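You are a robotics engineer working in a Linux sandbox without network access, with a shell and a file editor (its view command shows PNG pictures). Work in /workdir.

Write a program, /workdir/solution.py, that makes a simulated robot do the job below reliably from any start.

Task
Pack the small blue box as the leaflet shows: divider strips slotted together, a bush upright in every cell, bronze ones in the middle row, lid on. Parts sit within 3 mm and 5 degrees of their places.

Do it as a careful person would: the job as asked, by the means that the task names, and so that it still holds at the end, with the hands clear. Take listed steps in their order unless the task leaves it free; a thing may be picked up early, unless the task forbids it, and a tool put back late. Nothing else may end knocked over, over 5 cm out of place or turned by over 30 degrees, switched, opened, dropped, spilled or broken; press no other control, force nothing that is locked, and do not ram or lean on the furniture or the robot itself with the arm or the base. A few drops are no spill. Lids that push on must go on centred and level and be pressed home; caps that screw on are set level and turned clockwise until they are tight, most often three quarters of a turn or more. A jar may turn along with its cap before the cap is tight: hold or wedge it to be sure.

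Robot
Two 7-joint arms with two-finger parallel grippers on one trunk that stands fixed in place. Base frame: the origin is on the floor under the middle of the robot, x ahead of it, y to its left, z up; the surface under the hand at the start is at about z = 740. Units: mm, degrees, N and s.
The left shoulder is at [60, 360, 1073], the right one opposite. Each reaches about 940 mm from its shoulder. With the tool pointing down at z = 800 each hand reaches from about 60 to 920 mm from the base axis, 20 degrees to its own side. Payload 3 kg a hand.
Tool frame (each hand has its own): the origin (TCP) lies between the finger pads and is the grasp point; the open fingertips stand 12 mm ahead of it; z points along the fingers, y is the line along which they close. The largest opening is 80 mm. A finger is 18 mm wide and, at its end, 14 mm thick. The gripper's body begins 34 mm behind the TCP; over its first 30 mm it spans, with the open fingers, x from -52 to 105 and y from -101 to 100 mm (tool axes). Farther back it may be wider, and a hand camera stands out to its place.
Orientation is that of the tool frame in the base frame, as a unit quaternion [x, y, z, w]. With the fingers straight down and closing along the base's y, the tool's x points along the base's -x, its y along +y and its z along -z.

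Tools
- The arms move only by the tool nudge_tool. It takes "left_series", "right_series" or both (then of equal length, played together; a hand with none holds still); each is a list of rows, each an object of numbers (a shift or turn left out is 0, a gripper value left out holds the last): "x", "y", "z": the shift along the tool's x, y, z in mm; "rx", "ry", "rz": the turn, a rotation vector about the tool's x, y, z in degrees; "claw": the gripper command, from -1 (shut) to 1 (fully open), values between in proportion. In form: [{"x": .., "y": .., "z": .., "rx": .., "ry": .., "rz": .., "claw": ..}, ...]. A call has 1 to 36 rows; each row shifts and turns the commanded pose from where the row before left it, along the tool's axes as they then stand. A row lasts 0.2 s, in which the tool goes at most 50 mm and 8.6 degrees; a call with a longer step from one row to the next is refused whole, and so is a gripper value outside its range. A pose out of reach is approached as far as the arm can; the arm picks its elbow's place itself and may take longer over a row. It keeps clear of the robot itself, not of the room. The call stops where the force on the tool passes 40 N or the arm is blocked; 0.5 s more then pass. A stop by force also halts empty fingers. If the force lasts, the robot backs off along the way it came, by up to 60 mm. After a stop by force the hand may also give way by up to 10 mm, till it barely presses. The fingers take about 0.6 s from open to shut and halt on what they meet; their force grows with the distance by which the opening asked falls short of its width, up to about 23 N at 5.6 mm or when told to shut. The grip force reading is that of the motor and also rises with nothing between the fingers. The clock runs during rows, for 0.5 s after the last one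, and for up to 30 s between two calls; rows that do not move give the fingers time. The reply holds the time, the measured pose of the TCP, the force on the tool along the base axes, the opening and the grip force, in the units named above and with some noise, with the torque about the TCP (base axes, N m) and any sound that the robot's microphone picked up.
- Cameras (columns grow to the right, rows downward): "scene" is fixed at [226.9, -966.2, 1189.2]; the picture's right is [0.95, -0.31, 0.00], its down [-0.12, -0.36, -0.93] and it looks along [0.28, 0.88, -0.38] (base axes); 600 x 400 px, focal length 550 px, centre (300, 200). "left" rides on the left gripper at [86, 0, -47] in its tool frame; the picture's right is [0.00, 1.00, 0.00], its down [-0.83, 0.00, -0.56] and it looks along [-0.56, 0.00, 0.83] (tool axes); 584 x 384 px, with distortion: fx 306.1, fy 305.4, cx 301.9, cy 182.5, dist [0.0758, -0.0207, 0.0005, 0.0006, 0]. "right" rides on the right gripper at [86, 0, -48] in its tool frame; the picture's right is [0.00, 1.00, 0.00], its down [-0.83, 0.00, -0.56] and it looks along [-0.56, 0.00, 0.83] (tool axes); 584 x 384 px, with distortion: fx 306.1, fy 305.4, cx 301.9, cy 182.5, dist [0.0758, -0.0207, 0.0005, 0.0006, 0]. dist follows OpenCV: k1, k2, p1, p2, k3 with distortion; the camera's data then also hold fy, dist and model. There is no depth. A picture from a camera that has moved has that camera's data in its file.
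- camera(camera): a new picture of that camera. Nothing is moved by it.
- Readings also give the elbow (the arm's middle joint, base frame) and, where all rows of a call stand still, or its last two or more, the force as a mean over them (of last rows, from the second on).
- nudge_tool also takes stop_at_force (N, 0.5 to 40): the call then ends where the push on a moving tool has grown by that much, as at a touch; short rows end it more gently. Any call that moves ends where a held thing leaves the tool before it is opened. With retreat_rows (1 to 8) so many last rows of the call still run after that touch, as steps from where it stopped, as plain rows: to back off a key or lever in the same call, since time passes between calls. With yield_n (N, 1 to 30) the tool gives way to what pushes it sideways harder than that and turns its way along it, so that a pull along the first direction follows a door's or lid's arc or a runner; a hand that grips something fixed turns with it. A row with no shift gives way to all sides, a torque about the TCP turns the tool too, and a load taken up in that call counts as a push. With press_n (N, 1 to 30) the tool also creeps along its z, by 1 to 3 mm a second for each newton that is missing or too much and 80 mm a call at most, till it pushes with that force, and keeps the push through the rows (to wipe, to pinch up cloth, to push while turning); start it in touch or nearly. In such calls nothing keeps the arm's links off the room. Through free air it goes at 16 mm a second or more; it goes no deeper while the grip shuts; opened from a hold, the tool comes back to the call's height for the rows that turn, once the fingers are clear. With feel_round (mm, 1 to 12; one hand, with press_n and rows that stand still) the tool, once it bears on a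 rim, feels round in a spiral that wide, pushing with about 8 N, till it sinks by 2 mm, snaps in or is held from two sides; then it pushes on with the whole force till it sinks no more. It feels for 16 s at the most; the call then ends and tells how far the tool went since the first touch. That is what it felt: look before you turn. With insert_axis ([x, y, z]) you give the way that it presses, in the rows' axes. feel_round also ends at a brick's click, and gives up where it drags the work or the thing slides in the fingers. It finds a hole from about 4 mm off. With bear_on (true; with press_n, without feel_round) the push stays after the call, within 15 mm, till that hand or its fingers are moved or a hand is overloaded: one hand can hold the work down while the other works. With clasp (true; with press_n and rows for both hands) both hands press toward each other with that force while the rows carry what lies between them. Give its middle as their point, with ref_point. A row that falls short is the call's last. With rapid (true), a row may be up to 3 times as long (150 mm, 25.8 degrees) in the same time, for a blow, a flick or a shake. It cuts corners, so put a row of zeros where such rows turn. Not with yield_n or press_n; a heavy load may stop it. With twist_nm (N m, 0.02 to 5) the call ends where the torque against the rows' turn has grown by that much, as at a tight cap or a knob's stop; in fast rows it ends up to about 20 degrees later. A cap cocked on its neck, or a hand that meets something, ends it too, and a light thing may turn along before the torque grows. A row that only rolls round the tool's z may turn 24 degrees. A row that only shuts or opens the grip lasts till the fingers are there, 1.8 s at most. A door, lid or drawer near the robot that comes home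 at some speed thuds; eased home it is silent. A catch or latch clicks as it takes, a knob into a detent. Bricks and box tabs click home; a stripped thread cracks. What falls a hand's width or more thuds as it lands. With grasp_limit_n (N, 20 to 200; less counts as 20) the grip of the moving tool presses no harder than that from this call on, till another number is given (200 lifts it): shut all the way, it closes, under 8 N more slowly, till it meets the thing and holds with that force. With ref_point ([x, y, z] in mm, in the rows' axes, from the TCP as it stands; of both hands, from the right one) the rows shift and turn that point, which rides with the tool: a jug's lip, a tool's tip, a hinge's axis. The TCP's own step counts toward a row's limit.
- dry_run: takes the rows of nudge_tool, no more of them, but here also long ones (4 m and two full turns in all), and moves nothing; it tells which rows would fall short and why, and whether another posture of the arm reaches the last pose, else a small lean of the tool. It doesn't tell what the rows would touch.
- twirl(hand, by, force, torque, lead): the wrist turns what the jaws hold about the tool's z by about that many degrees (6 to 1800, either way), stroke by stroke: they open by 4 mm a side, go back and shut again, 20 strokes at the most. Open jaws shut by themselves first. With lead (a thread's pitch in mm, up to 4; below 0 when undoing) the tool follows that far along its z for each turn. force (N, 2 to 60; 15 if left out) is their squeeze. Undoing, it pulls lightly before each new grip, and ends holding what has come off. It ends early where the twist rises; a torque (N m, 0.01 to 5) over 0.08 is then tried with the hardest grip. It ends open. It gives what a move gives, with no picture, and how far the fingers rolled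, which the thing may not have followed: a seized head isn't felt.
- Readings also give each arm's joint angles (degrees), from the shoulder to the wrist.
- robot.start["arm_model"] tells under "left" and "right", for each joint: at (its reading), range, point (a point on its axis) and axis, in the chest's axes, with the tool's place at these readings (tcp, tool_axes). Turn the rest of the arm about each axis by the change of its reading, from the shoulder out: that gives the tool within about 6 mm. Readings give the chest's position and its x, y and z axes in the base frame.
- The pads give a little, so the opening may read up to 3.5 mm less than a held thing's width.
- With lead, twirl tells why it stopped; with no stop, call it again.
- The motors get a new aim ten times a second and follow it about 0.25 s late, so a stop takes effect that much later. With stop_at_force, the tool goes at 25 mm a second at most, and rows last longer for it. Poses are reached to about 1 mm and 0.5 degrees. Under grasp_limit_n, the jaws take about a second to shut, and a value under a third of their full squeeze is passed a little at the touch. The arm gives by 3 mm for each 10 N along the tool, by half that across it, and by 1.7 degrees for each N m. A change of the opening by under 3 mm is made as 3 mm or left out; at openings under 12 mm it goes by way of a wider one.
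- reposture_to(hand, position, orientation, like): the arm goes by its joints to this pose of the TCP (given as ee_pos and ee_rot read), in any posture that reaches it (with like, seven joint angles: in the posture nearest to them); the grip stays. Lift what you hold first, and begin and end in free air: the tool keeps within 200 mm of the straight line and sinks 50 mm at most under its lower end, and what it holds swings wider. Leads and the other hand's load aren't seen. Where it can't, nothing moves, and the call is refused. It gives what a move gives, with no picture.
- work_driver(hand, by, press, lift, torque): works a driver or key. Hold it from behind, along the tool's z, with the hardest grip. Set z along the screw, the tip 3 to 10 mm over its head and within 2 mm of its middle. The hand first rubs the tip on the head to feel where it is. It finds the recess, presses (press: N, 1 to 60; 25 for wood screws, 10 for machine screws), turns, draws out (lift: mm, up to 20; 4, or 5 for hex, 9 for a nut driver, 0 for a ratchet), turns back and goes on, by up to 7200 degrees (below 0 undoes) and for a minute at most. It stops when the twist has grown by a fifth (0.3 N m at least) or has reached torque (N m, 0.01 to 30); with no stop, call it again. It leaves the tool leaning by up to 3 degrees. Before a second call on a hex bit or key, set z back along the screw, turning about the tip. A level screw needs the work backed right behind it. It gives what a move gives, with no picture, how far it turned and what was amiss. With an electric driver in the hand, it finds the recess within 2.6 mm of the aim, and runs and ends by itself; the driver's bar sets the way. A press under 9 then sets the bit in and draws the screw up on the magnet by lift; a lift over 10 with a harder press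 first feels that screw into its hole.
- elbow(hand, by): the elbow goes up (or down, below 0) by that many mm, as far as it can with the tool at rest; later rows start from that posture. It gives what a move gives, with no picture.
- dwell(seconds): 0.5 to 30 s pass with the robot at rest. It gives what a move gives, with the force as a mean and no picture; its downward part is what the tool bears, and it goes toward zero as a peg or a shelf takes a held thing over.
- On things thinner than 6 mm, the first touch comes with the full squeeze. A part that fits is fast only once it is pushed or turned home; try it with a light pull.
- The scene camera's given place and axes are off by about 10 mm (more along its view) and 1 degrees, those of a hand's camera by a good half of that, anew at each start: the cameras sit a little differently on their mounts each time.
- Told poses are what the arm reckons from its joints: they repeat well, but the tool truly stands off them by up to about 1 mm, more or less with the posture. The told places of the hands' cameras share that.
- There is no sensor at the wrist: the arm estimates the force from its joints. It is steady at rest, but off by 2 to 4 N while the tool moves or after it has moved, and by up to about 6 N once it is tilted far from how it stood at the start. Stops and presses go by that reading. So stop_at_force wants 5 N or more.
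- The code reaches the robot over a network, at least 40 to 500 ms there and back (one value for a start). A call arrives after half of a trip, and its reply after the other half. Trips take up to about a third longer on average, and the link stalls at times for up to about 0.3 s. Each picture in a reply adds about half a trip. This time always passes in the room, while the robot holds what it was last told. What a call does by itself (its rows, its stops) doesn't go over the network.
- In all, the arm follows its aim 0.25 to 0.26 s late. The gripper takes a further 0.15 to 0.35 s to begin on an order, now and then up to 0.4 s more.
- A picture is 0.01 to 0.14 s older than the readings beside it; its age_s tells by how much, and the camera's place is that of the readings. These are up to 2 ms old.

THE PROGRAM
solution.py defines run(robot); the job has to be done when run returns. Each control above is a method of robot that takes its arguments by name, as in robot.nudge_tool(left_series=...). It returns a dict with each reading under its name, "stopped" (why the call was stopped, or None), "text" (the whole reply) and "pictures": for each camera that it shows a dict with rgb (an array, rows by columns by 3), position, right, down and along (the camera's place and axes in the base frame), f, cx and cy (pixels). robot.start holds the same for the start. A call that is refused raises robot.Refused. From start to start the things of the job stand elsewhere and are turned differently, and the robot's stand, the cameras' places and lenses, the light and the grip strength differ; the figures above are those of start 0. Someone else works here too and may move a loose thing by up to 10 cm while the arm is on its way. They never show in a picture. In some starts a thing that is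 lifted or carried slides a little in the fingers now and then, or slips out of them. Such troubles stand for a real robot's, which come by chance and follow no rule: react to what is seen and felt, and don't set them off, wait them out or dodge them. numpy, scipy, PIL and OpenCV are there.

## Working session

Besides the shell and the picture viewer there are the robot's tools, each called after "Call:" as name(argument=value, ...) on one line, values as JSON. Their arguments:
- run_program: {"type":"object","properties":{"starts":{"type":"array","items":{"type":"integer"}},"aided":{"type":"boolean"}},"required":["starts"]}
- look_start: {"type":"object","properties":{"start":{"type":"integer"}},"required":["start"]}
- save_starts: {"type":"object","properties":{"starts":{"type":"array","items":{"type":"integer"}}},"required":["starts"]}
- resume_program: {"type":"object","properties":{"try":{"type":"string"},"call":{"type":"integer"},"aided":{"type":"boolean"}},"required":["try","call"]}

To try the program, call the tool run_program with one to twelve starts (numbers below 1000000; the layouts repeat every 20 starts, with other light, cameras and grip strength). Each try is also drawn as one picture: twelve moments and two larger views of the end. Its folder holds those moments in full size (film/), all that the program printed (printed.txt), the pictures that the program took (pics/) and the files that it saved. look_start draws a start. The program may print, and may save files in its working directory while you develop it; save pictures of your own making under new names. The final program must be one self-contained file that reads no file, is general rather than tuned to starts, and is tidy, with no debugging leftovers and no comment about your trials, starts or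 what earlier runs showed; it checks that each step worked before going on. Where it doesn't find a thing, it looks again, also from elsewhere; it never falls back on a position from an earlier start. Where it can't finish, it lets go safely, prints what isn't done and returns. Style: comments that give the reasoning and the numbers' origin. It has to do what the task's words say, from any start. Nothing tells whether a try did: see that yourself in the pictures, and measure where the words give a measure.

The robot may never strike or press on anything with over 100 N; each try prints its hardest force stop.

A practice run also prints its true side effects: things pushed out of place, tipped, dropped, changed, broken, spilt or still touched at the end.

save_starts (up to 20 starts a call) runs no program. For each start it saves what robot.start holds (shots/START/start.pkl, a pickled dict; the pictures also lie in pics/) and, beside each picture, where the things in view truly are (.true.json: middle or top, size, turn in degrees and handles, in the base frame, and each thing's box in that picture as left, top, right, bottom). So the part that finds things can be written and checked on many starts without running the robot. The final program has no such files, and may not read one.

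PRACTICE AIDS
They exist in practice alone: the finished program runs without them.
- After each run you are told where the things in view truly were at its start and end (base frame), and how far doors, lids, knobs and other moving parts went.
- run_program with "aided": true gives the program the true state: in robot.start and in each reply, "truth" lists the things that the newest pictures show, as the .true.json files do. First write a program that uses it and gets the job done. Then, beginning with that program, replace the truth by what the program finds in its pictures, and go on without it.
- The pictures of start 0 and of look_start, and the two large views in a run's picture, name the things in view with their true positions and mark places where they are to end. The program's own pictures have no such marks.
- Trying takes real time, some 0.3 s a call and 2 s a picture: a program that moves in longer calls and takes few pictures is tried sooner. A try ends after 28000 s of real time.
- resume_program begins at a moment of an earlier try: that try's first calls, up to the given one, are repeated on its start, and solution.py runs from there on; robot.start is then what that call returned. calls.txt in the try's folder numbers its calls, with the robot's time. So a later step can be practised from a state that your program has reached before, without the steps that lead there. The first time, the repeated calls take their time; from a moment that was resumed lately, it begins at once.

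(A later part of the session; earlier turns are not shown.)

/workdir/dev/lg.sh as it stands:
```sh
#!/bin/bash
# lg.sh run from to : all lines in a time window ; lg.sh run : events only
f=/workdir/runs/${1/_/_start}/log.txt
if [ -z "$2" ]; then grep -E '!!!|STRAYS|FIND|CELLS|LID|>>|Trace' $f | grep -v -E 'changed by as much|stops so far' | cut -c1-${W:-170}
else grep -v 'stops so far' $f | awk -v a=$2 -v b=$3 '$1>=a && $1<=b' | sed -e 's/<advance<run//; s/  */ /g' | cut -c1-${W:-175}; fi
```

Call:
run_program(starts=[54,59,60,61,62,63,64,65], aided=true)

```text
start 54: the program ran to its end; ended at 831 s after 407 calls; force stops 1, the hardest at 50 N; side effects: none; picture: runs/020_start54/film.png
truly, at the start (base frame, mm): small transit box middle [573.0, 46.0, 763.0], turned -163.0 degrees; long divider strip middle [592.0, 250.0, 762.0], turned -96.0 degrees; long divider strip middle [622.0, 247.0, 762.0], turned -96.0 degrees; short divider strip middle [502.0, 259.0, 762.0], turned -96.0 degrees; short divider strip middle [532.0, 256.0, 762.0], turned -96.0 degrees; short divider strip middle [562.0, 253.0, 762.0], turned -96.0 degrees; steel bush middle [574.0, -344.0, 760.0], turned 69.0 degrees; steel bush middle [687.0, -238.0, 760.0], turned 73.0 degrees; steel bush middle [672.0, -150.0, 760.0], turned 73.0 degrees; steel bush middle [732.0, -16.0, 760.0], turned -11.0 degrees; bronze bush middle [790.0, -164.0, 760.0], turned -1.0 degrees; bronze bush middle [499.0, -212.0, 760.0], turned 85.0 degrees; bronze bush middle [795.0, 19.0, 760.0], turned -61.0 degrees; bronze bush middle [755.0, -347.0, 760.0], turned -164.0 degrees; steel bush middle [594.0, -205.0, 760.0], turned 155.0 degrees; steel bush middle [641.0, -470.0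, 760.0], turned 112.0 degrees
truly, at the end (base frame, mm): small transit box middle [680.0, 37.0, 763.0], turned -165.0 degrees; long divider strip middle [686.0, 15.0, 760.0], turned -165.0 degrees; short divider strip middle [502.0, 259.0, 762.0], turned -96.0 degrees; short divider strip middle [532.0, 256.0, 762.0], turned -96.0 degrees; short divider strip middle [562.0, 253.0, 762.0], turned -96.0 degrees; steel bush middle [574.0, -344.0, 760.0], turned 69.0 degrees; steel bush middle [687.0, -238.0, 760.0], turned 73.0 degrees; steel bush middle [672.0, -150.0, 760.0], turned 73.0 degrees; steel bush middle [746.0, -35.0, 760.0], turned -20.0 degrees; bronze bush middle [790.0, -164.0, 760.0], turned -1.0 degrees; bronze bush middle [499.0, -212.0, 760.0], turned 85.0 degrees; bronze bush middle [795.0, 19.0, 760.0], turned -61.0 degrees; bronze bush middle [755.0, -347.0, 760.0], turned -164.0 degrees; steel bush middle [594.0, -205.0, 760.0], turned 155.0 degrees; steel bush middle [641.0, -470.0, 760.0], turned 112.0 degrees; steel bush middle [608.0, -127.0, 760.0], turned 29.0 degrees
Setback: a part slipped out of the left hand
Setback: the fingers missed the fallen strip
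Setback: the left arm was stopped on its way
Setback: the fingers missed the fallen strip
Not finished: 4 strips and 12 bushes aren't in their places, and the lid isn't on
t 831.0 real 873 looks 149

start 59: the program ran to its end; ended at 799 s after 425 calls; force stops 1, the hardest at 40 N; side effects: none; picture: runs/020_start59/film.png
truly, at the start (base frame, mm): small transit box middle [646.0, 97.0, 763.0], turned 76.0 degrees; long divider strip middle [481.0, 250.0, 762.0], turned -88.0 degrees; long divider strip middle [511.0, 251.0, 762.0], turned -88.0 degrees; short divider strip middle [391.0, 246.0, 762.0], turned -88.0 degrees; short divider strip middle [421.0, 247.0, 762.0], turned -88.0 degrees; short divider strip middle [451.0, 249.0, 762.0], turned -88.0 degrees; steel bush middle [666.0, -59.0, 760.0], turned -92.0 degrees; steel bush middle [473.0, -270.0, 760.0], turned -64.0 degrees; steel bush middle [542.0, -413.0, 760.0], turned 52.0 degrees; steel bush middle [551.0, -137.0, 760.0], turned 112.0 degrees; bronze bush middle [593.0, -232.0, 760.0], turned 55.0 degrees; bronze bush middle [624.0, -406.0, 760.0], turned 167.0 degrees; bronze bush middle [387.0, -262.0, 760.0], turned 140.0 degrees; bronze bush middle [739.0, -305.0, 760.0], turned -15.0 degrees; steel bush middle [518.0, -21.0, 760.0], turned -67.0 degrees; steel bush middle [426.0, -95.0, 760.0], turned -157.0 degrees
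truly, at the end (base frame, mm): small transit box middle [621.0, 82.0, 763.0], turned 76.0 degrees; long divider strip middle [482.0, 250.0, 762.0], turned -87.0 degrees; long divider strip middle [512.0, 252.0, 762.0], turned -87.0 degrees; short divider strip middle [392.0, 246.0, 762.0], turned -87.0 degrees; short divider strip middle [422.0, 247.0, 762.0], turned -87.0 degrees; short divider strip middle [452.0, 249.0, 762.0], turned -87.0 degrees; steel bush middle [666.0, -59.0, 760.0], turned -92.0 degrees; steel bush middle [473.0, -270.0, 760.0], turned -64.0 degrees; steel bush middle [542.0, -413.0, 760.0], turned 52.0 degrees; steel bush middle [551.0, -137.0, 760.0], turned 112.0 degrees; bronze bush middle [593.0, -232.0, 760.0], turned 55.0 degrees; bronze bush middle [624.0, -406.0, 760.0], turned 167.0 degrees; bronze bush middle [387.0, -262.0, 760.0], turned 140.0 degrees; bronze bush middle [739.0, -305.0, 760.0], turned -15.0 degrees; steel bush middle [518.0, -21.0, 760.0], turned -67.0 degrees; steel bush middle [426.0, -95.0, 760.0], turned -157.0 degrees
Setback: a part slipped out of the left hand
Setback: a part slipped out of the left hand
Setback: a part slipped out of the left hand
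Setback: the left arm fell short
Not finished: 5 strips and 12 bushes aren't in their places, and the lid isn't on
t 798.6 real 827 looks 142

start 60: the program ran to its end; ended at 832 s after 419 calls; force stops 0; side effects: none; picture: runs/020_start60/film.png
truly, at the start (base frame, mm): small transit box middle [541.0, 18.0, 763.0], turned -89.0 degrees; long divider strip middle [440.0, 223.0, 762.0], turned -67.0 degrees; long divider strip middle [467.0, 235.0, 762.0], turned -67.0 degrees; short divider strip middle [357.0, 189.0, 762.0], turned -67.0 degrees; short divider strip middle [384.0, 200.0, 762.0], turned -67.0 degrees; short divider strip middle [412.0, 212.0, 762.0], turned -67.0 degrees; steel bush middle [526.0, -200.0, 760.0], turned -59.0 degrees; steel bush middle [417.0, -381.0, 760.0], turned 4.0 degrees; steel bush middle [413.0, -194.0, 760.0], turned -78.0 degrees; steel bush middle [366.0, -302.0, 760.0], turned 67.0 degrees; bronze bush middle [648.0, -426.0, 760.0], turned -71.0 degrees; bronze bush middle [646.0, -488.0, 760.0], turned 110.0 degrees; bronze bush middle [504.0, -449.0, 760.0], turned 62.0 degrees; bronze bush middle [612.0, -186.0, 760.0], turned -92.0 degrees; steel bush middle [687.0, -236.0, 760.0], turned 94.0 degrees; steel bush middle [684.0, -170.0, 760.0], turned 7.0 degrees
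truly, at the end (base frame, mm): small transit box middle [525.0, 18.0, 763.0], turned -83.0 degrees; long divider strip middle [469.0, 189.0, 759.0], turned -67.0 degrees; long divider strip middle [469.0, 236.0, 762.0], turned -67.0 degrees; short divider strip middle [357.0, 189.0, 762.0], turned -67.0 degrees; short divider strip middle [385.0, 200.0, 762.0], turned -67.0 degrees; short divider strip middle [412.0, 212.0, 762.0], turned -67.0 degrees; steel bush middle [526.0, -200.0, 760.0], turned -59.0 degrees; steel bush middle [417.0, -381.0, 760.0], turned 4.0 degrees; steel bush middle [413.0, -194.0, 760.0], turned -78.0 degrees; steel bush middle [366.0, -302.0, 760.0], turned 67.0 degrees; bronze bush middle [648.0, -426.0, 760.0], turned -71.0 degrees; bronze bush middle [646.0, -488.0, 760.0], turned 110.0 degrees; bronze bush middle [504.0, -449.0, 760.0], turned 62.0 degrees; bronze bush middle [612.0, -186.0, 760.0], turned -92.0 degrees; steel bush middle [687.0, -236.0, 760.0], turned 94.0 degrees; steel bush middle [684.0, -170.0, 760.0], turned 7.0 degrees
Setback: a part slipped out of the left hand
Setback: the fingers missed the fallen strip
Setback: a part slipped out of the left hand
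Setback: a finger met something on its way to the fallen strip
Setback: a finger met something on its way to the fallen strip
Setback: a finger met something on its way to the fallen strip
Not finished: 5 strips and 12 bushes aren't in their places, and the lid isn't on
t 832.2 real 852 looks 158

start 61: the program ran to its end; ended at 846 s after 459 calls; force stops 0; side effects: none; picture: runs/020_start61/film.png
truly, at the start (base frame, mm): small transit box middle [507.0, -63.0, 763.0], turned 24.0 degrees; long divider strip middle [545.0, 249.0, 762.0], turned -87.0 degrees; long divider strip middle [575.0, 251.0, 762.0], turned -87.0 degrees; short divider strip middle [455.0, 244.0, 762.0], turned -87.0 degrees; short divider strip middle [485.0, 246.0, 762.0], turned -87.0 degrees; short divider strip middle [515.0, 247.0, 762.0], turned -87.0 degrees; steel bush middle [505.0, -412.0, 760.0], turned 83.0 degrees; steel bush middle [546.0, -265.0, 760.0], turned -11.0 degrees; steel bush middle [485.0, -349.0, 760.0], turned 126.0 degrees; steel bush middle [642.0, -267.0, 760.0], turned 131.0 degrees; bronze bush middle [627.0, -466.0, 760.0], turned 44.0 degrees; bronze bush middle [719.0, -349.0, 760.0], turned -97.0 degrees; bronze bush middle [704.0, -23.0, 760.0], turned -63.0 degrees; bronze bush middle [663.0, -359.0, 760.0], turned -8.0 degrees; steel bush middle [487.0, -508.0, 760.0], turned 17.0 degrees; steel bush middle [741.0, -289.0, 760.0], turned -63.0 degrees
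truly, at the end (base frame, mm): small transit box middle [510.0, -65.0, 763.0], turned 24.0 degrees; long divider strip middle [519.0, -86.0, 760.0], turned -156.0 degrees; long divider strip middle [501.0, -46.0, 760.0], turned -156.0 degrees; short divider strip middle [510.0, -65.0, 760.0], turned -66.0 degrees; short divider strip middle [470.0, -83.0, 760.0], turned -66.0 degrees; short divider strip middle [551.0, -48.0, 760.0], turned 114.0 degrees; steel bush middle [505.0, -412.0, 760.0], turned 83.0 degrees; steel bush middle [546.0, -265.0, 760.0], turned -11.0 degrees; steel bush middle [485.0, -349.0, 760.0], turned 126.0 degrees; steel bush middle [642.0, -267.0, 760.0], turned 131.0 degrees; bronze bush middle [627.0, -466.0, 760.0], turned 44.0 degrees; bronze bush middle [719.0, -349.0, 760.0], turned -97.0 degrees; bronze bush middle [704.0, -23.0, 760.0], turned -63.0 degrees; bronze bush middle [663.0, -359.0, 760.0], turned -8.0 degrees; steel bush middle [487.0, -508.0, 760.0], turned 17.0 degrees; steel bush middle [741.0, -289.0, 760.0], turned -63.0 degrees
Setback: a part slipped out of the left hand
Setback: a part slipped out of the left hand
Setback: a part slipped out of the left hand
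The box is packed.
t 846.4 real 887 looks 161

start 62: the program ran to its end; ended at 1101 s after 593 calls; force stops 0; side effects: none; picture: runs/020_start62/film.png
truly, at the start (base frame, mm): small transit box middle [667.0, -37.0, 763.0], turned -94.0 degrees; long divider strip middle [649.0, 221.0, 762.0], turned -101.0 degrees; long divider strip middle [679.0, 216.0, 762.0], turned -101.0 degrees; short divider strip middle [561.0, 238.0, 762.0], turned -101.0 degrees; short divider strip middle [590.0, 233.0, 762.0], turned -101.0 degrees; short divider strip middle [620.0, 227.0, 762.0], turned -101.0 degrees; steel bush middle [602.0, -326.0, 760.0], turned -8.0 degrees; steel bush middle [525.0, -198.0, 760.0], turned -45.0 degrees; steel bush middle [500.0, -474.0, 760.0], turned -133.0 degrees; steel bush middle [829.0, -349.0, 760.0], turned -20.0 degrees; bronze bush middle [596.0, -464.0, 760.0], turned -49.0 degrees; bronze bush middle [703.0, -313.0, 760.0], turned -134.0 degrees; bronze bush middle [614.0, -227.0, 760.0], turned -170.0 degrees; bronze bush middle [755.0, -181.0, 760.0], turned 122.0 degrees; steel bush middle [537.0, -105.0, 760.0], turned 160.0 degrees; steel bush middle [644.0, -394.0, 760.0], turned 79.0 degrees
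truly, at the end (base frame, mm): small transit box middle [674.0, -41.0, 763.0], turned -95.0 degrees; long divider strip middle [696.0, -43.0, 760.0], turned -95.0 degrees; long divider strip middle [653.0, -39.0, 760.0], turned -95.0 degrees; short divider strip middle [675.0, -41.0, 760.0], turned 175.0 degrees; short divider strip middle [564.0, 242.0, 756.0], turned 80.0 degrees; short divider strip middle [670.0, -85.0, 760.0], turned 175.0 degrees; steel bush middle [602.0, -326.0, 760.0], turned -8.0 degrees; steel bush middle [525.0, -198.0, 760.0], turned -45.0 degrees; steel bush middle [500.0, -474.0, 760.0], turned -133.0 degrees; steel bush middle [829.0, -349.0, 760.0], turned -20.0 degrees; bronze bush middle [596.0, -464.0, 760.0], turned -49.0 degrees; bronze bush middle [703.0, -313.0, 760.0], turned -134.0 degrees; bronze bush middle [614.0, -227.0, 760.0], turned -170.0 degrees; bronze bush middle [755.0, -181.0, 760.0], turned 122.0 degrees; steel bush middle [537.0, -105.0, 760.0], turned 160.0 degrees; steel bush middle [644.0, -394.0, 760.0], turned 79.0 degrees
Setback: a part slipped out of the left hand
Setback: a part slipped out of the left hand
Setback: a part slipped out of the left hand
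Setback: the strip caught on its way in
 move
    reply = self.robot.nudge_tool(**{self.name + "_series": rows}, **options)
  File "solution.py", line 2291, in _nudge
    return _Rob.__getattr__(s, "nudge_tool")(**k)
           ~~~~~~~~~~~~~~~~~~~~~~~~~~~~~~~~~^^^^^
  File "solution.py", line 2219, in f
    if _T[0] > _LIMIT[0] or _time.time() - _T0 > 1.7 * _LIMIT[0]: raise RuntimeError('dev time limit')
                                                                  ^^^^^^^^^^^^^^^^^^^^^^^^^^^^^^^^^^^^
RuntimeError: dev time limit

t 1101.0 real 1131 looks 203

start 63: the program ran to its end; ended at 808 s after 458 calls; force stops 0; side effects: none; picture: runs/020_start63/film.png
truly, at the start (base frame, mm): small transit box middle [790.0, -103.0, 763.0], turned -86.0 degrees; long divider strip middle [624.0, 178.0, 762.0], turned -88.0 degrees; long divider strip middle [654.0, 179.0, 762.0], turned -88.0 degrees; short divider strip middle [534.0, 175.0, 762.0], turned -88.0 degrees; short divider strip middle [564.0, 176.0, 762.0], turned -88.0 degrees; short divider strip middle [594.0, 177.0, 762.0], turned -88.0 degrees; steel bush middle [666.0, -105.0, 760.0], turned 161.0 degrees; steel bush middle [538.0, -571.0, 760.0], turned 12.0 degrees; steel bush middle [566.0, -12.0, 760.0], turned 49.0 degrees; steel bush middle [842.0, -420.0, 760.0], turned 34.0 degrees; bronze bush middle [690.0, -266.0, 760.0], turned 139.0 degrees; bronze bush middle [700.0, -411.0, 760.0], turned 2.0 degrees; bronze bush middle [543.0, -262.0, 760.0], turned -139.0 degrees; bronze bush middle [616.0, -201.0, 760.0], turned 174.0 degrees; steel bush middle [538.0, -343.0, 760.0], turned -179.0 degrees; steel bush middle [759.0, -520.0, 760.0], turned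 -57.0 degrees
truly, at the end (base frame, mm): small transit box middle [686.0, -43.0, 763.0], turned -86.0 degrees; long divider strip middle [702.0, -32.0, 782.0], turned -86.0 degrees; long divider strip middle [655.0, 179.0, 762.0], turned -88.0 degrees; short divider strip middle [535.0, 175.0, 762.0], turned -88.0 degrees; short divider strip middle [565.0, 176.0, 762.0], turned -88.0 degrees; short divider strip middle [595.0, 177.0, 762.0], turned -88.0 degrees; steel bush middle [566.0, -104.0, 760.0], turned 170.0 degrees; steel bush middle [538.0, -571.0, 760.0], turned 12.0 degrees; steel bush middle [566.0, -12.0, 760.0], turned 49.0 degrees; steel bush middle [842.0, -420.0, 760.0], turned 34.0 degrees; bronze bush middle [690.0, -266.0, 760.0], turned 139.0 degrees; bronze bush middle [700.0, -411.0, 760.0], turned 2.0 degrees; bronze bush middle [543.0, -262.0, 760.0], turned -139.0 degrees; bronze bush middle [616.0, -201.0, 760.0], turned 174.0 degrees; steel bush middle [538.0, -343.0, 760.0], turned -179.0 degrees; steel bush middle [759.0, -520.0, 760.0], turned -57.0 degrees
Setback: the fingers missed the bush
Setback: a part slipped out of the left hand
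Setback: a part slipped out of the left hand
Setback: the left arm fell short
Setback: a part slipped out of the left hand
Not finished: 5 strips and 12 bushes aren't in their places, and the lid isn't on
t 808.1 real 872 looks 165

start 64: the program ran to its end; ended at 1102 s after 578 calls; force stops 0; side effects: none; picture: runs/020_start64/film.png
truly, at the start (base frame, mm): small transit box middle [699.0, -56.0, 763.0], turned -83.0 degrees; long divider strip middle [573.0, 172.0, 762.0], turned -86.0 degrees; long divider strip middle [603.0, 174.0, 762.0], turned -86.0 degrees; short divider strip middle [483.0, 165.0, 762.0], turned -86.0 degrees; short divider strip middle [513.0, 168.0, 762.0], turned -86.0 degrees; short divider strip middle [543.0, 170.0, 762.0], turned -86.0 degrees; steel bush middle [578.0, -48.0, 760.0], turned -81.0 degrees; steel bush middle [679.0, -206.0, 760.0], turned 119.0 degrees; steel bush middle [519.0, 8.0, 760.0], turned -6.0 degrees; steel bush middle [766.0, -232.0, 760.0], turned 14.0 degrees; bronze bush middle [747.0, -292.0, 760.0], turned -178.0 degrees; bronze bush middle [669.0, -398.0, 760.0], turned 64.0 degrees; bronze bush middle [846.0, -421.0, 760.0], turned -124.0 degrees; bronze bush middle [512.0, -156.0, 760.0], turned 116.0 degrees; steel bush middle [543.0, -389.0, 760.0], turned 88.0 degrees; steel bush middle [693.0, -482.0, 760.0], turned 39.0 degrees
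truly, at the end (base frame, mm): small transit box middle [692.0, -44.0, 763.0], turned -82.0 degrees; long divider strip middle [714.0, -41.0, 760.0], turned -83.0 degrees; long divider strip middle [677.0, -110.0, 794.0], turned -82.0 degrees; short divider strip middle [692.0, -43.0, 780.0], turned -173.0 degrees; short divider strip middle [514.0, 166.0, 762.0], turned -86.0 degrees; short divider strip middle [543.0, 170.0, 762.0], turned -86.0 degrees; steel bush middle [578.0, -48.0, 760.0], turned -81.0 degrees; steel bush middle [679.0, -207.0, 760.0], turned 118.0 degrees; steel bush middle [519.0, 8.0, 760.0], turned -6.0 degrees; steel bush middle [766.0, -232.0, 760.0], turned 14.0 degrees; bronze bush middle [747.0, -292.0, 760.0], turned -178.0 degrees; bronze bush middle [669.0, -398.0, 760.0], turned 64.0 degrees; bronze bush middle [846.0, -421.0, 760.0], turned -124.0 degrees; bronze bush middle [512.0, -156.0, 760.0], turned 116.0 degrees; steel bush middle [543.0, -389.0, 760.0], turned 88.0 degrees; steel bush middle [693.0, -482.0, 760.0], turned 39.0 degrees
Setback: the strip caught on its way in
Setback: a part slipped out of the left hand
Setback: a part slipped out of the left hand
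Setback: a part slipped out of the left hand
Setback: the strip caught on its way in
Setback: the strip caught on its way in
Setback: the left arm fell short
 move
    reply = self.robot.nudge_tool(**{self.name + "_series": rows}, **options)
  File "solution.py", line 2291, in _nudge
    return _Rob.__getattr__(s, "nudge_tool")(**k)
           ~~~~~~~~~~~~~~~~~~~~~~~~~~~~~~~~~^^^^^
  File "solution.py", line 2219, in f
    if _T[0] > _LIMIT[0] or _time.time() - _T0 > 1.7 * _LIMIT[0]: raise RuntimeError('dev time limit')
                                                                  ^^^^^^^^^^^^^^^^^^^^^^^^^^^^^^^^^^^^
RuntimeError: dev time limit

t 1101.9 real 1128 looks 215

start 65: the program ran to its end; ended at 688 s after 376 calls; force stops 0; side effects: none; picture: runs/020_start65/film.png
truly, at the start (base frame, mm): small transit box middle [647.0, 53.0, 763.0], turned 7.0 degrees; long divider strip middle [635.0, 266.0, 762.0], turned -99.0 degrees; long divider strip middle [665.0, 261.0, 762.0], turned -99.0 degrees; short divider strip middle [546.0, 280.0, 762.0], turned -99.0 degrees; short divider strip middle [576.0, 275.0, 762.0], turned -99.0 degrees; short divider strip middle [606.0, 271.0, 762.0], turned -99.0 degrees; steel bush middle [573.0, -96.0, 760.0], turned 63.0 degrees; steel bush middle [696.0, -283.0, 760.0], turned -92.0 degrees; steel bush middle [547.0, -268.0, 760.0], turned -77.0 degrees; steel bush middle [768.0, -439.0, 760.0], turned 2.0 degrees; bronze bush middle [643.0, -221.0, 760.0], turned 73.0 degrees; bronze bush middle [741.0, -157.0, 760.0], turned 47.0 degrees; bronze bush middle [573.0, -210.0, 760.0], turned -179.0 degrees; bronze bush middle [696.0, -413.0, 760.0], turned -6.0 degrees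; steel bush middle [570.0, -350.0, 760.0], turned -148.0 degrees; steel bush middle [885.0, -326.0, 760.0], turned -87.0 degrees
truly, at the end (base frame, mm): small transit box middle [647.0, 49.0, 763.0], turned 8.0 degrees; long divider strip middle [650.0, 27.0, 760.0], turned -172.0 degrees; long divider strip middle [644.0, 71.0, 760.0], turned -172.0 degrees; short divider strip middle [647.0, 49.0, 760.0], turned -82.0 degrees; short divider strip middle [691.0, 55.0, 760.0], turned 98.0 degrees; short divider strip middle [604.0, 43.0, 760.0], turned -82.0 degrees; steel bush middle [573.0, -96.0, 760.0], turned 63.0 degrees; steel bush middle [696.0, -283.0, 760.0], turned -92.0 degrees; steel bush middle [547.0, -268.0, 760.0], turned -77.0 degrees; steel bush middle [768.0, -439.0, 760.0], turned 2.0 degrees; bronze bush middle [643.0, -221.0, 760.0], turned 73.0 degrees; bronze bush middle [741.0, -157.0, 760.0], turned 47.0 degrees; bronze bush middle [573.0, -210.0, 760.0], turned -179.0 degrees; bronze bush middle [696.0, -413.0, 760.0], turned -6.0 degrees; steel bush middle [570.0, -350.0, 760.0], turned -148.0 degrees; steel bush middle [885.0, -326.0, 760.0], turned -87.0 degrees
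Setback: a part slipped out of the left hand
Setback: a part slipped out of the left hand
Setback: a part slipped out of the left hand
The box is packed.
t 688.0 real 745 looks 131
```

```bash
cd /workdir; for s in 54 59 60 63 64; do echo == $s; W=150 dev/lg.sh 020_$s | grep -v CELLS | head -20; done
```

```text
== 54
 115.8 !!! Setback a part slipped out of the left hand
 193.5 FIND long [('1.58', 'P[557.   92.1 758.6] r[-163.2   -0.1 -151.3]')] truth [(558.0, 94.0, 758.0, -163.0, 148)]
 222.9 FIND long [('1.72', 'P[582.3  16.7 760.7] r[-163.4    0.    -0.8]')] truth [(563.0, 87.0, 758.0, -163.0, 148)]
 254.6 FIND long [('1.72', 'P[571.3  -2.9 760.4] r[-163.9   -0.1   -1.1]')] truth [(556.0, 62.0, 745.0, -164.0, 90)]
 286.2 FIND long [('1.60', 'P[573.9  71.4 745.7] r[16.6  0.2 86.3]')] truth [(575.0, 72.0, 745.0, -163.0, 90)]
 318.2 FIND long [('1.68', 'P[612.1  19.6 760.3] r[-164.4   -0.1   -0.4]')] truth [(594.0, 84.0, 745.0, -164.0, 90)]
 335.4 !!! Setback the fingers missed the fallen strip
 416.3 FIND long [('1.42', 'P[593.2  83.7 746.6] r[15.8  0.  86.2]')] truth [(594.0, 84.0, 745.0, -164.0, 90)]
 448.0 FIND long [('1.65', 'P[598.7  79.9 745.8] r[-164.2   -0.5  -87.1]')] truth [(600.0, 80.0, 745.0, -164.0, 90)]
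 480.7 FIND long [('1.67', 'P[596.4  75.4 746.3] r[-163.9   -0.3  -86.9]')] truth [(597.0, 76.0, 745.0, -164.0, 90)]
 512.4 FIND long [('1.68', 'P[602.7  74.7 745.9] r[-164.3   -0.4  -87.9]')] truth [(604.0, 75.0, 745.0, -164.0, 90)]
 544.7 FIND long [('1.68', 'P[618.1  77.4 746.1] r[15.3  0.2 89.2]')] truth [(620.0, 78.0, 745.0, -165.0, 90)]
 578.2 FIND long [('1.70', 'P[633.6  80.4 746. ] r[14.8  0.2 88.2]')] truth [(635.0, 81.0, 745.0, -165.0, 90)]
 586.9      >> stopped in row 2 (left hand): the force on the tool passed its limit at 50 N (the readings are from after the stop); the commanded pose
 586.9 !!! Setback the left arm was stopped on its way
 662.5 FIND long [('1.40', 'P[636.5  79.7 746.5] r[-165.3    0.1  -88.7]')] truth [(638.0, 80.0, 745.0, -165.0, 90)]
 684.6 FIND long [('1.67', 'P[637.4  79.8 745.9] r[-165.4   -0.4  -89.3]')] truth [(638.0, 80.0, 745.0, -165.0, 90)]
 717.6 FIND long [('1.63', 'P[651.3  74.6 747.1] r[15.   0.3 95. ]')] truth [(652.0, 75.0, 745.0, -165.0, 90)]
 751.1 FIND long [('1.71', 'P[685.2  14.9 760.8] r[-165.3   -0.1   -0.6]')] truth [(669.0, 78.0, 745.0, -165.0, 90)]
 768.8 !!! Setback the fingers missed the fallen strip
== 59
 160.2 !!! Setback a part slipped out of the left hand
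 234.8 FIND long [('1.82', 'P[611.3 112.1 771.2] r[-98.   16.9 -84.2]')] truth [(612.0, 112.0, 771.0, -98.0, 88)]
 275.3 FIND long [('1.87', 'P[457.1  74.8 741.9] r[42.2 -0.2 84.3]')] truth [(458.0, 74.0, 741.0, -138.0, 90)]
 290.7      >> stopped in row 9 (right hand): the force on the tool passed its limit at 40 N (the readings are from after the stop); the commanded pos
 317.5      >> right hand out of reach, approached as far as the arm can: row 1 (row 1: joint 5, 7 at its end (1 is at the shoulder); short by 4.0 mm 
 416.2 !!! Setback a part slipped out of the left hand
 491.9 FIND long [('1.83', 'P[623.7 102.8 770. ] r[ 81.4 -16.1  84.6]')] truth [(624.0, 102.0, 769.0, -99.0, 89)]
 532.5 FIND long [('1.87', 'P[457.1  74.1 741.4] r[-138.7    0.3  -89.9]')] truth [(457.0, 73.0, 741.0, -139.0, 90)]
 573.4      >> right hand out of reach, approached as far as the arm can: row 1 (row 1: joint 5, 7 at its end (1 is at the shoulder); short by 4.0 mm 
 671.9 !!! Setback a part slipped out of the left hand
 683.1      >> left hand out of reach, approached as far as the arm can: row 3 (row 3: joint 1 at its end (1 is at the shoulder); short by 4.0 mm and 
 748.2      >> left hand out of reach, approached as far as the arm can: row 13 (row 13: joint 1 at its end (1 is at the shoulder); short by 3.0 mm an
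 753.7 FIND long [('1.84', 'P[632.6  79.7 779.4] r[-103.4   13.4    1.5]')] truth [(633.0, 80.0, 779.0, -103.0, 13)]
 790.0      >> left hand out of reach, approached as far as the arm can: row 3 (row 3: joint 1 at its end (1 is at the shoulder); short by 27.0 mm and
 790.9      >> left hand out of reach, approached as far as the arm can: row 1 (row 1: joint 1 at its end (1 is at the shoulder); short by 10.0 mm and
 790.9 !!! Setback the left arm fell short
== 60
  97.6 !!! Setback a part slipped out of the left hand
 176.8 FIND long [('1.80', 'P[501.7  62.6 775.7] r[-75.7  18.9  97.9]')] truth [(502.0, 63.0, 774.0, -76.0, 94)]
 193.2 !!! Setback the fingers missed the fallen strip
 278.0 FIND long [('1.79', 'P[478.7  56.4 774.8] r[110.3 -18.7 -92.6]')] truth [(479.0, 57.0, 774.0, -70.0, 93)]
 319.3 FIND long [('1.82', 'P[359.7  -5.4 742.1] r[-109.4    0.    85.9]')] truth [(360.0, -5.0, 741.0, -109.0, 90)]
 460.9 !!! Setback a part slipped out of the left hand
 545.4 FIND long [('1.74', 'P[468.9 189.2 759.5] r[112.8  -0.2  84.9]')] truth [(469.0, 189.0, 759.0, -67.0, 81), (469.0, 236.0, 762.0, -67.0, 7)]
 567.3 !!! Setback a finger met something on its way to the fallen strip
 653.3 FIND long [('1.75', 'P[468.6 189.1 760.1] r[112.9   0.1  81.6]')] truth [(469.0, 189.0, 759.0, -67.0, 83), (469.0, 236.0, 762.0, -67.0, 7)]
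 664.5 !!! Setback a finger met something on its way to the fallen strip
 750.0 FIND long [('1.72', 'P[468.7 189.  759.5] r[112.8   0.   84.8]')] truth [(469.0, 189.0, 759.0, -67.0, 83), (469.0, 236.0, 762.0, -67.0, 7)]
 766.5 !!! Setback a finger met something on its way to the fallen strip
== 63
  80.0 !!! Setback the fingers missed the bush
 261.6 !!! Setback a part slipped out of the left hand
 336.2 FIND long [('1.80', 'P[679.4  82.8 779.1] r[-88.5 -14.6 -88.3]')] truth [(680.0, 83.0, 779.0, -89.0, 89)]
 380.5 FIND long [('1.66', 'P[486.3 -74.7 742.9] r[-88.7  -0.1 -95.8]')] truth [(486.0, -75.0, 741.0, -89.0, 90)]
 417.6      >> right hand out of reach, approached as far as the arm can: row 8 (row 8: joint 5, 6 at its end (1 is at the shoulder); short by 1.0 mm 
 421.2      >> right hand out of reach, approached as far as the arm can: row 15 (row 15: joint 5, 6 at its end (1 is at the shoulder); short by 19.0 
 507.3 !!! Setback a part slipped out of the left hand
 568.5      >> left hand out of reach, approached as far as the arm can: row 24 (row 24: joint 1 at its end (1 is at the shoulder); short by 8.0 mm an
 569.3      >> left hand out of reach, approached as far as the arm can: row 1 (row 1: joint 1 at its end (1 is at the shoulder); short by 11.0 mm and
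 569.3 !!! Setback the left arm fell short
 656.5 FIND long [('1.77', 'P[674.7  51.8 801.1] r[95.6 23.4  0.4]')] truth [(675.0, 52.0, 802.0, -85.0, 23)]
 753.2 !!! Setback a part slipped out of the left hand
== 64
 181.3 !!! Setback the strip caught on its way in
 271.3 !!! Setback a part slipped out of the left hand
 357.2 FIND long [('1.77', 'P[645.1  71.5 791. ] r[95.4 25.7 -1. ]')] truth [(645.0, 71.0, 790.0, -85.0, 26)]
 489.4 !!! Setback a part slipped out of the left hand
 571.4 FIND long [('1.64', 'P[635.   73.6 790. ] r[95.2 24.8 -1.2]')] truth [(635.0, 73.0, 789.0, -85.0, 25)]
 684.5 !!! Setback a part slipped out of the left hand
 826.2 !!! Setback the strip caught on its way in
 923.9 !!! Setback the strip caught on its way in
1023.9 !!! Setback the left arm fell short
1101.9 Traceback (most recent call last):
```

```bash
cd /workdir; W=170 dev/lg.sh 020_64 150 182; echo; W=170 dev/lg.sh 020_64 684 765 | grep -v -E 'sweep' ; echo;  grep -E '^ *[0-9.]+ +L ' runs/020_start59/log.txt | awk '$1>560 && $1<700' | sed -e 's/  */ /g; s/w [0-9.]* F \[[^]]*\]//; s/_nudge<//' | cut -c1-110
```

```text
 161.1 R _nudge<park<use 28 [ 580.2 -480.3 999.9] w 80.0 F [-0.7 0.3 0.2] q [-61 4 49 127 -4 51 -10] 
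 164.3 L _nudge<travel<pick_strip 12 [571.1 193.3 890. ] w 14.4 F [-1.1 1.7 -1.7] q [ 25 14 -6 130 3 36 -70] 
 164.3 LOOK 37 left pick_strip<set_strip<_set2
 164.3 centre_rack P[542.8 169.2 740. ] r[-86. 0. 0.]
 164.3 fit_strip P[573.2 168.3 778.2] r[-85.8 0. 0. ] x [0.2 0.2] share 0.99 n 268
 166.4 L _nudge<take<pick_strip 4 [571.8 186.5 797.9] w 14.4 F [0.9 1.2 0.4] q [ 25 27 -6 128 6 25 -72] 
 169.4 L _nudge<lower<take 11 [571.5 186.6 770.7] w 14.4 F [0.1 1.2 0. ] q [ 25 31 -5 127 7 22 -72] 
 171.0 L _nudge<grip<_grip2 1 [571.4 186.7 770.5] w 2.6 F [0.6 1.4 0.2] q [ 25 31 -5 127 7 22 -72] 
 172.8 L _nudge<lift<pick_strip 5 [571.3 186.3 820.2] w 2.6 F [ 1.8 0.9 -0.3] q [ 25 24 -6 129 5 28 -71] 
 175.8 L _nudge<travel<set_strip 11 [710.8 -25.5 852.5] w 2.2 F [ 0.2 0.2 -1.4] q [ 34 53 -5 70 4 57 -54] 
 175.8 LOOK 38 left set_strip<_set2<advance
 175.8 fit_box P[691.8 -42.7 740.3] r[97.2 0. 0. ] x [691.8 -42.7 740.3 97.2] share 0.99 n 147
 177.5 L _nudge<set_strip<_set2 2 [711.8 -25.1 817.6] w 2.2 F [-1.2 0.3 -1. ] q [ 33 56 -4 69 4 54 -54] 
 177.5 LOOK 39 left set_strip<_set2<advance
 177.5 fit_box P[691.7 -43. 740.2] r[97.2 0. 0. ] x [691.7 -43. 740.2 97.2] share 0.98 n 291
 177.5 held_strip P[-14.9 -0.4 -9.4] r[-179.6 -3.1 180. ] x [ 0.9 -0.4 1.4 3.1 -0.4] share 0.66 n 94
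 179.2 L _nudge<set_strip<_set2 2 [712.5 -26.2 812.8] w 2.2 F [-0.1 -0.1 -0.1] q [ 32 56 -3 71 6 52 -55] 
 181.3 L _nudge<lower<set_strip 17 [712.6 -26.1 802.6] w 2.2 F [0.7 1.5 1. ] q [ 32 57 -3 71 6 50 -55] STOP
 181.3 >> stopped in row 6 (left hand): the force on the tool changed by as much as was asked; the commanded pose now lies on the row's line, as far along as the tool got
 181.3 !!! Setback the strip caught on its way in

 684.5 L _nudge<travel<set_strip 1 [626.6 62.3 850. ] w 0.0 F [ 0.8 0.1 -0.5] q [ 58 38 -32 106 28 44 -74] 
 684.5 TEST SLIP
 684.5 !!! Setback a part slipped out of the left hand
 685.7 L _nudge<back_off<run 2 [626.6 62.3 850. ] w 0.0 F [ 0.8 0.1 -0.5] q [ 58 38 -32 106 28 44 -74] 
 703.9 L _nudge<park<use 8 [579.9 480.4 999.6] w 79.4 F [ 0.8 0.3 -0.7] q [ 95 -9 -107 126 -10 52 -6] 
 708.0 L swing<park<use 0 [580.3 480.4 999.5] w 79.4 F [ 0.6 0.1 -0.4] q [ -6 2 -7 127 0 51 -13] 
 722.5 spot_box P[696.4 -44.2 740. ] r[97.7 0. 0. ]
 726.2 R _nudge<travel<circle 11 [686.7 -39.3 898.2] w 80.0 F [-1.9 1.2 -0.3] q [ 9 40 23 88 -18 55 61] 
 726.2 LOOK 147 right circle<measure_box<inspect
 729.9 R _nudge<travel<circle 12 [674.1 -72.9 893.3] w 80.0 F [-1.2 1.9 -0.1] q [-12 38 39 106 -29 36 -10] 
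 729.9 LOOK 148 right circle<measure_box<inspect
 734.0 R _nudge<travel<circle 14 [678.3 -14.8 893.7] w 80.0 F [-0.7 1.2 -1.6] q [ 5 48 38 84 -53 68 -61] 
 734.0 LOOK 149 right circle<measure_box<inspect
 737.8 R _nudge<travel<circle 13 [705.8 -41.1 898.4] w 80.0 F [-0.6 1.2 -0.3] q [ -12 57 55 81 -48 67 -147] 
 737.8 LOOK 150 right circle<measure_box<inspect
 737.8 fit_box P[692. -42.3 740.2] r[97.6 0. 0. ] x [692. -42.3 740.2 97.6] share 0.94 n 894
 737.8 CELLS - - - - - - - - - - - -
 737.8 spot_rack P[544. 161.1 740. ] r[-86. 0. 0.]
 737.8 fit_lid P[826.6 278.5 740.2] r[ 5.3 0. -0. ] x [-0.3 0.3 -0. -0. 0. -1. ] share 0.77 n 290
 737.8 STOCK [('b', 669, -398, np.float32(0.58)), ('b', 746, -292, np.float32(0.73)), ('s', 679, -206, np.float32(0.27)), ('s', 578, -49, np.float32(0.29)), ('s', 543, -3
 753.2 R _nudge<park<use 28 [ 579.6 -480. 1000.2] w 80.0 F [-1.5 1.2 -0.2] q [-51 3 38 127 -2 51 -11] 
 756.5 L _nudge<travel<pick_strip 12 [599.7 197.1 890.6] w 13.8 F [-0.9 -0.6 -2.4] q [ 1 18 16 124 -8 39 -64] 
 757.6 L _nudge<travel<pick_strip 2 [600.2 198.4 890.9] w 13.8 F [-0.5 -0.6 -1.6] q [ 1 18 16 124 -8 38 -64] 
 757.6 LOOK 151 left pick_strip<set_strip<_set2
 757.6 centre_rack P[543.3 170.2 740.2] r[-85.8 0. 0. ]
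 757.6 fit_strip P[598.1 173.3 778.2] r[-85.3 0. 0. ] x [-5.1 0.4] share 0.52 n 140
 759.7 L _nudge<take<pick_strip 4 [596.7 189.7 798.6] w 13.8 F [ 0.1 0.7 -0.7] q [ 4 30 12 123 -13 28 -59] 
 762.7 L _nudge<lower<take 11 [596.2 189.2 770.6] w 13.8 F [ 0.4 -0.3 1. ] q [ 5 34 11 122 -14 25 -58] 
 764.1 L _nudge<grip<_grip2 1 [596.2 189.3 770.7] w 2.6 F [ 0.4 -0.3 1. ] q [ 5 34 11 122 -14 25 -58] 

 564.0 L hand_over<fetch_strip 14 [426.9 23.3 998.5]  q [109 -8 -66 134 -10 50 31] 
 565.0 L take<hand_over 2 [427.6 23. 985.9]  q [110 -5 -67 134 -6 48 29] 
 568.4 L lower<take 11 [427.9 23.6 958. ]  q [137 -14 -94 135 -20 46 38] 
 569.7 L grip<_grip2 1 [428.1 23.4 958. ]  q [136 -14 -93 136 -19 45 38] 
 575.5 L hand_over<fetch_strip 7 [477.1 175.8 997.5]  q [ 97 -30 -71 140 -35 56 32] 
 591.2 L travel<set_down 13 [476.9 325.6 803.7]  q [ 104 -46 -111 145 -75 44 -33] 
 594.7 L lower<set_down 14 [477.4 325.5 767.5]  q [ 110 -50 -118 143 -82 42 -29] 
 596.0 L grip<_grip2 1 [477.4 325.6 767.5]  q [ 110 -50 -118 143 -82 42 -29] 
 597.6 L lift<let_go 5 [477.3 326.1 817.2]  q [ 102 -45 -108 146 -73 45 -34] 
 601.2 L park<advance 15 [ 579.9 479.7 1000.6]  q [ 84 -30 -92 125 -35 59 11] 
 603.8 L travel<sweep 10 [ 424.8 114.1 1029.8]  q [109 -14 -77 126 0 78 35] 
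 605.7 L travel<sweep 5 [ 564.9 114.8 1029.4]  q [ 151 -34 -116 97 -16 89 40] 
 607.4 L travel<sweep 4 [ 695.1 114.3 1029.5]  q [ 164 -52 -119 68 -35 95 38] 
 609.8 L travel<sweep 7 [ 694.5 355.3 1029.6]  q [ 135 -45 -115 83 -35 92 22] 
 611.4 L travel<sweep 4 [ 564.6 353.7 1029.3]  q [ 114 -32 -103 108 -24 91 21] 
 613.2 L travel<sweep 5 [ 424.8 354.7 1030.7]  q [ 72 -34 -65 136 -23 87 25] 
 615.6 L park<use 8 [579.7 481. 999.5]  q [ 85 -32 -92 124 -38 60 13] 
 659.9 L travel<pick_strip 12 [479. 274.8 890.3]  q [ 98 -43 -92 146 -60 52 -34] 
 661.5 L take<pick_strip 4 [480.9 265.3 797.9]  q [ 115 -47 -113 143 -74 44 -25] 
 664.3 L lower<take 11 [481. 265.3 770. ]  q [ 119 -50 -119 141 -79 43 -22] 
 665.4 L grip<_grip2 1 [481. 265.4 770. ]  q [ 119 -50 -119 141 -79 43 -23] 
 667.0 L lift<pick_strip 5 [480.6 265.2 819.6]  q [ 112 -45 -109 144 -71 45 -28] 
 669.6 L travel<set_strip 10 [645.5 90.3 852.1]  q [ 151 -60 -115 101 -62 63 -45] 
 671.9 L travel<set_strip 1 [645.5 91.1 852.2]  q [ 151 -60 -115 101 -62 63 -45] 
 672.9 L back_off<run 2 [645.5 91.1 852.2]  q [ 151 -60 -115 101 -62 63 -45] 
 676.7 L park<advance 16 [581.4 480.9 999. ]  q [ 86 -29 -93 124 -35 59 12] 
 679.7 L travel<sweep 11 [ 416.5 67.7 1030.1]  q [125 -9 -88 123 6 77 35] 
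 681.5 L travel<sweep 5 [ 557.4 69. 1029.9]  q [ 156 -37 -116 94 -17 89 44] 
 683.1 L travel<sweep 4 [ 682.6 68.9 1030.5]  q [164 -70 -93 64 -59 106 50] 
 684.2 L travel<sweep 2 [ 684.3 70.7 1030. ]  q [164 -70 -93 63 -59 106 50] 
 686.4 L travel<sweep 7 [ 684.8 310.3 1030. ]  q [132 -69 -88 83 -60 106 38] 
 687.4 L travel<sweep 2 [ 685.3 309.6 1030.1]  q [132 -69 -88 83 -60 106 37] 
 688.9 L travel<sweep 4 [ 556.6 308.6 1029.8]  q [116 -69 -81 106 -50 110 48] 
 690.7 L travel<sweep 5 [ 416.2 308.4 1030.2]  q [ 97 -74 -70 133 -45 107 57] 
 693.3 L park<use 9 [ 579.2 480.6 1000.3]  q [ 90 -80 -77 120 -75 96 33] 
```

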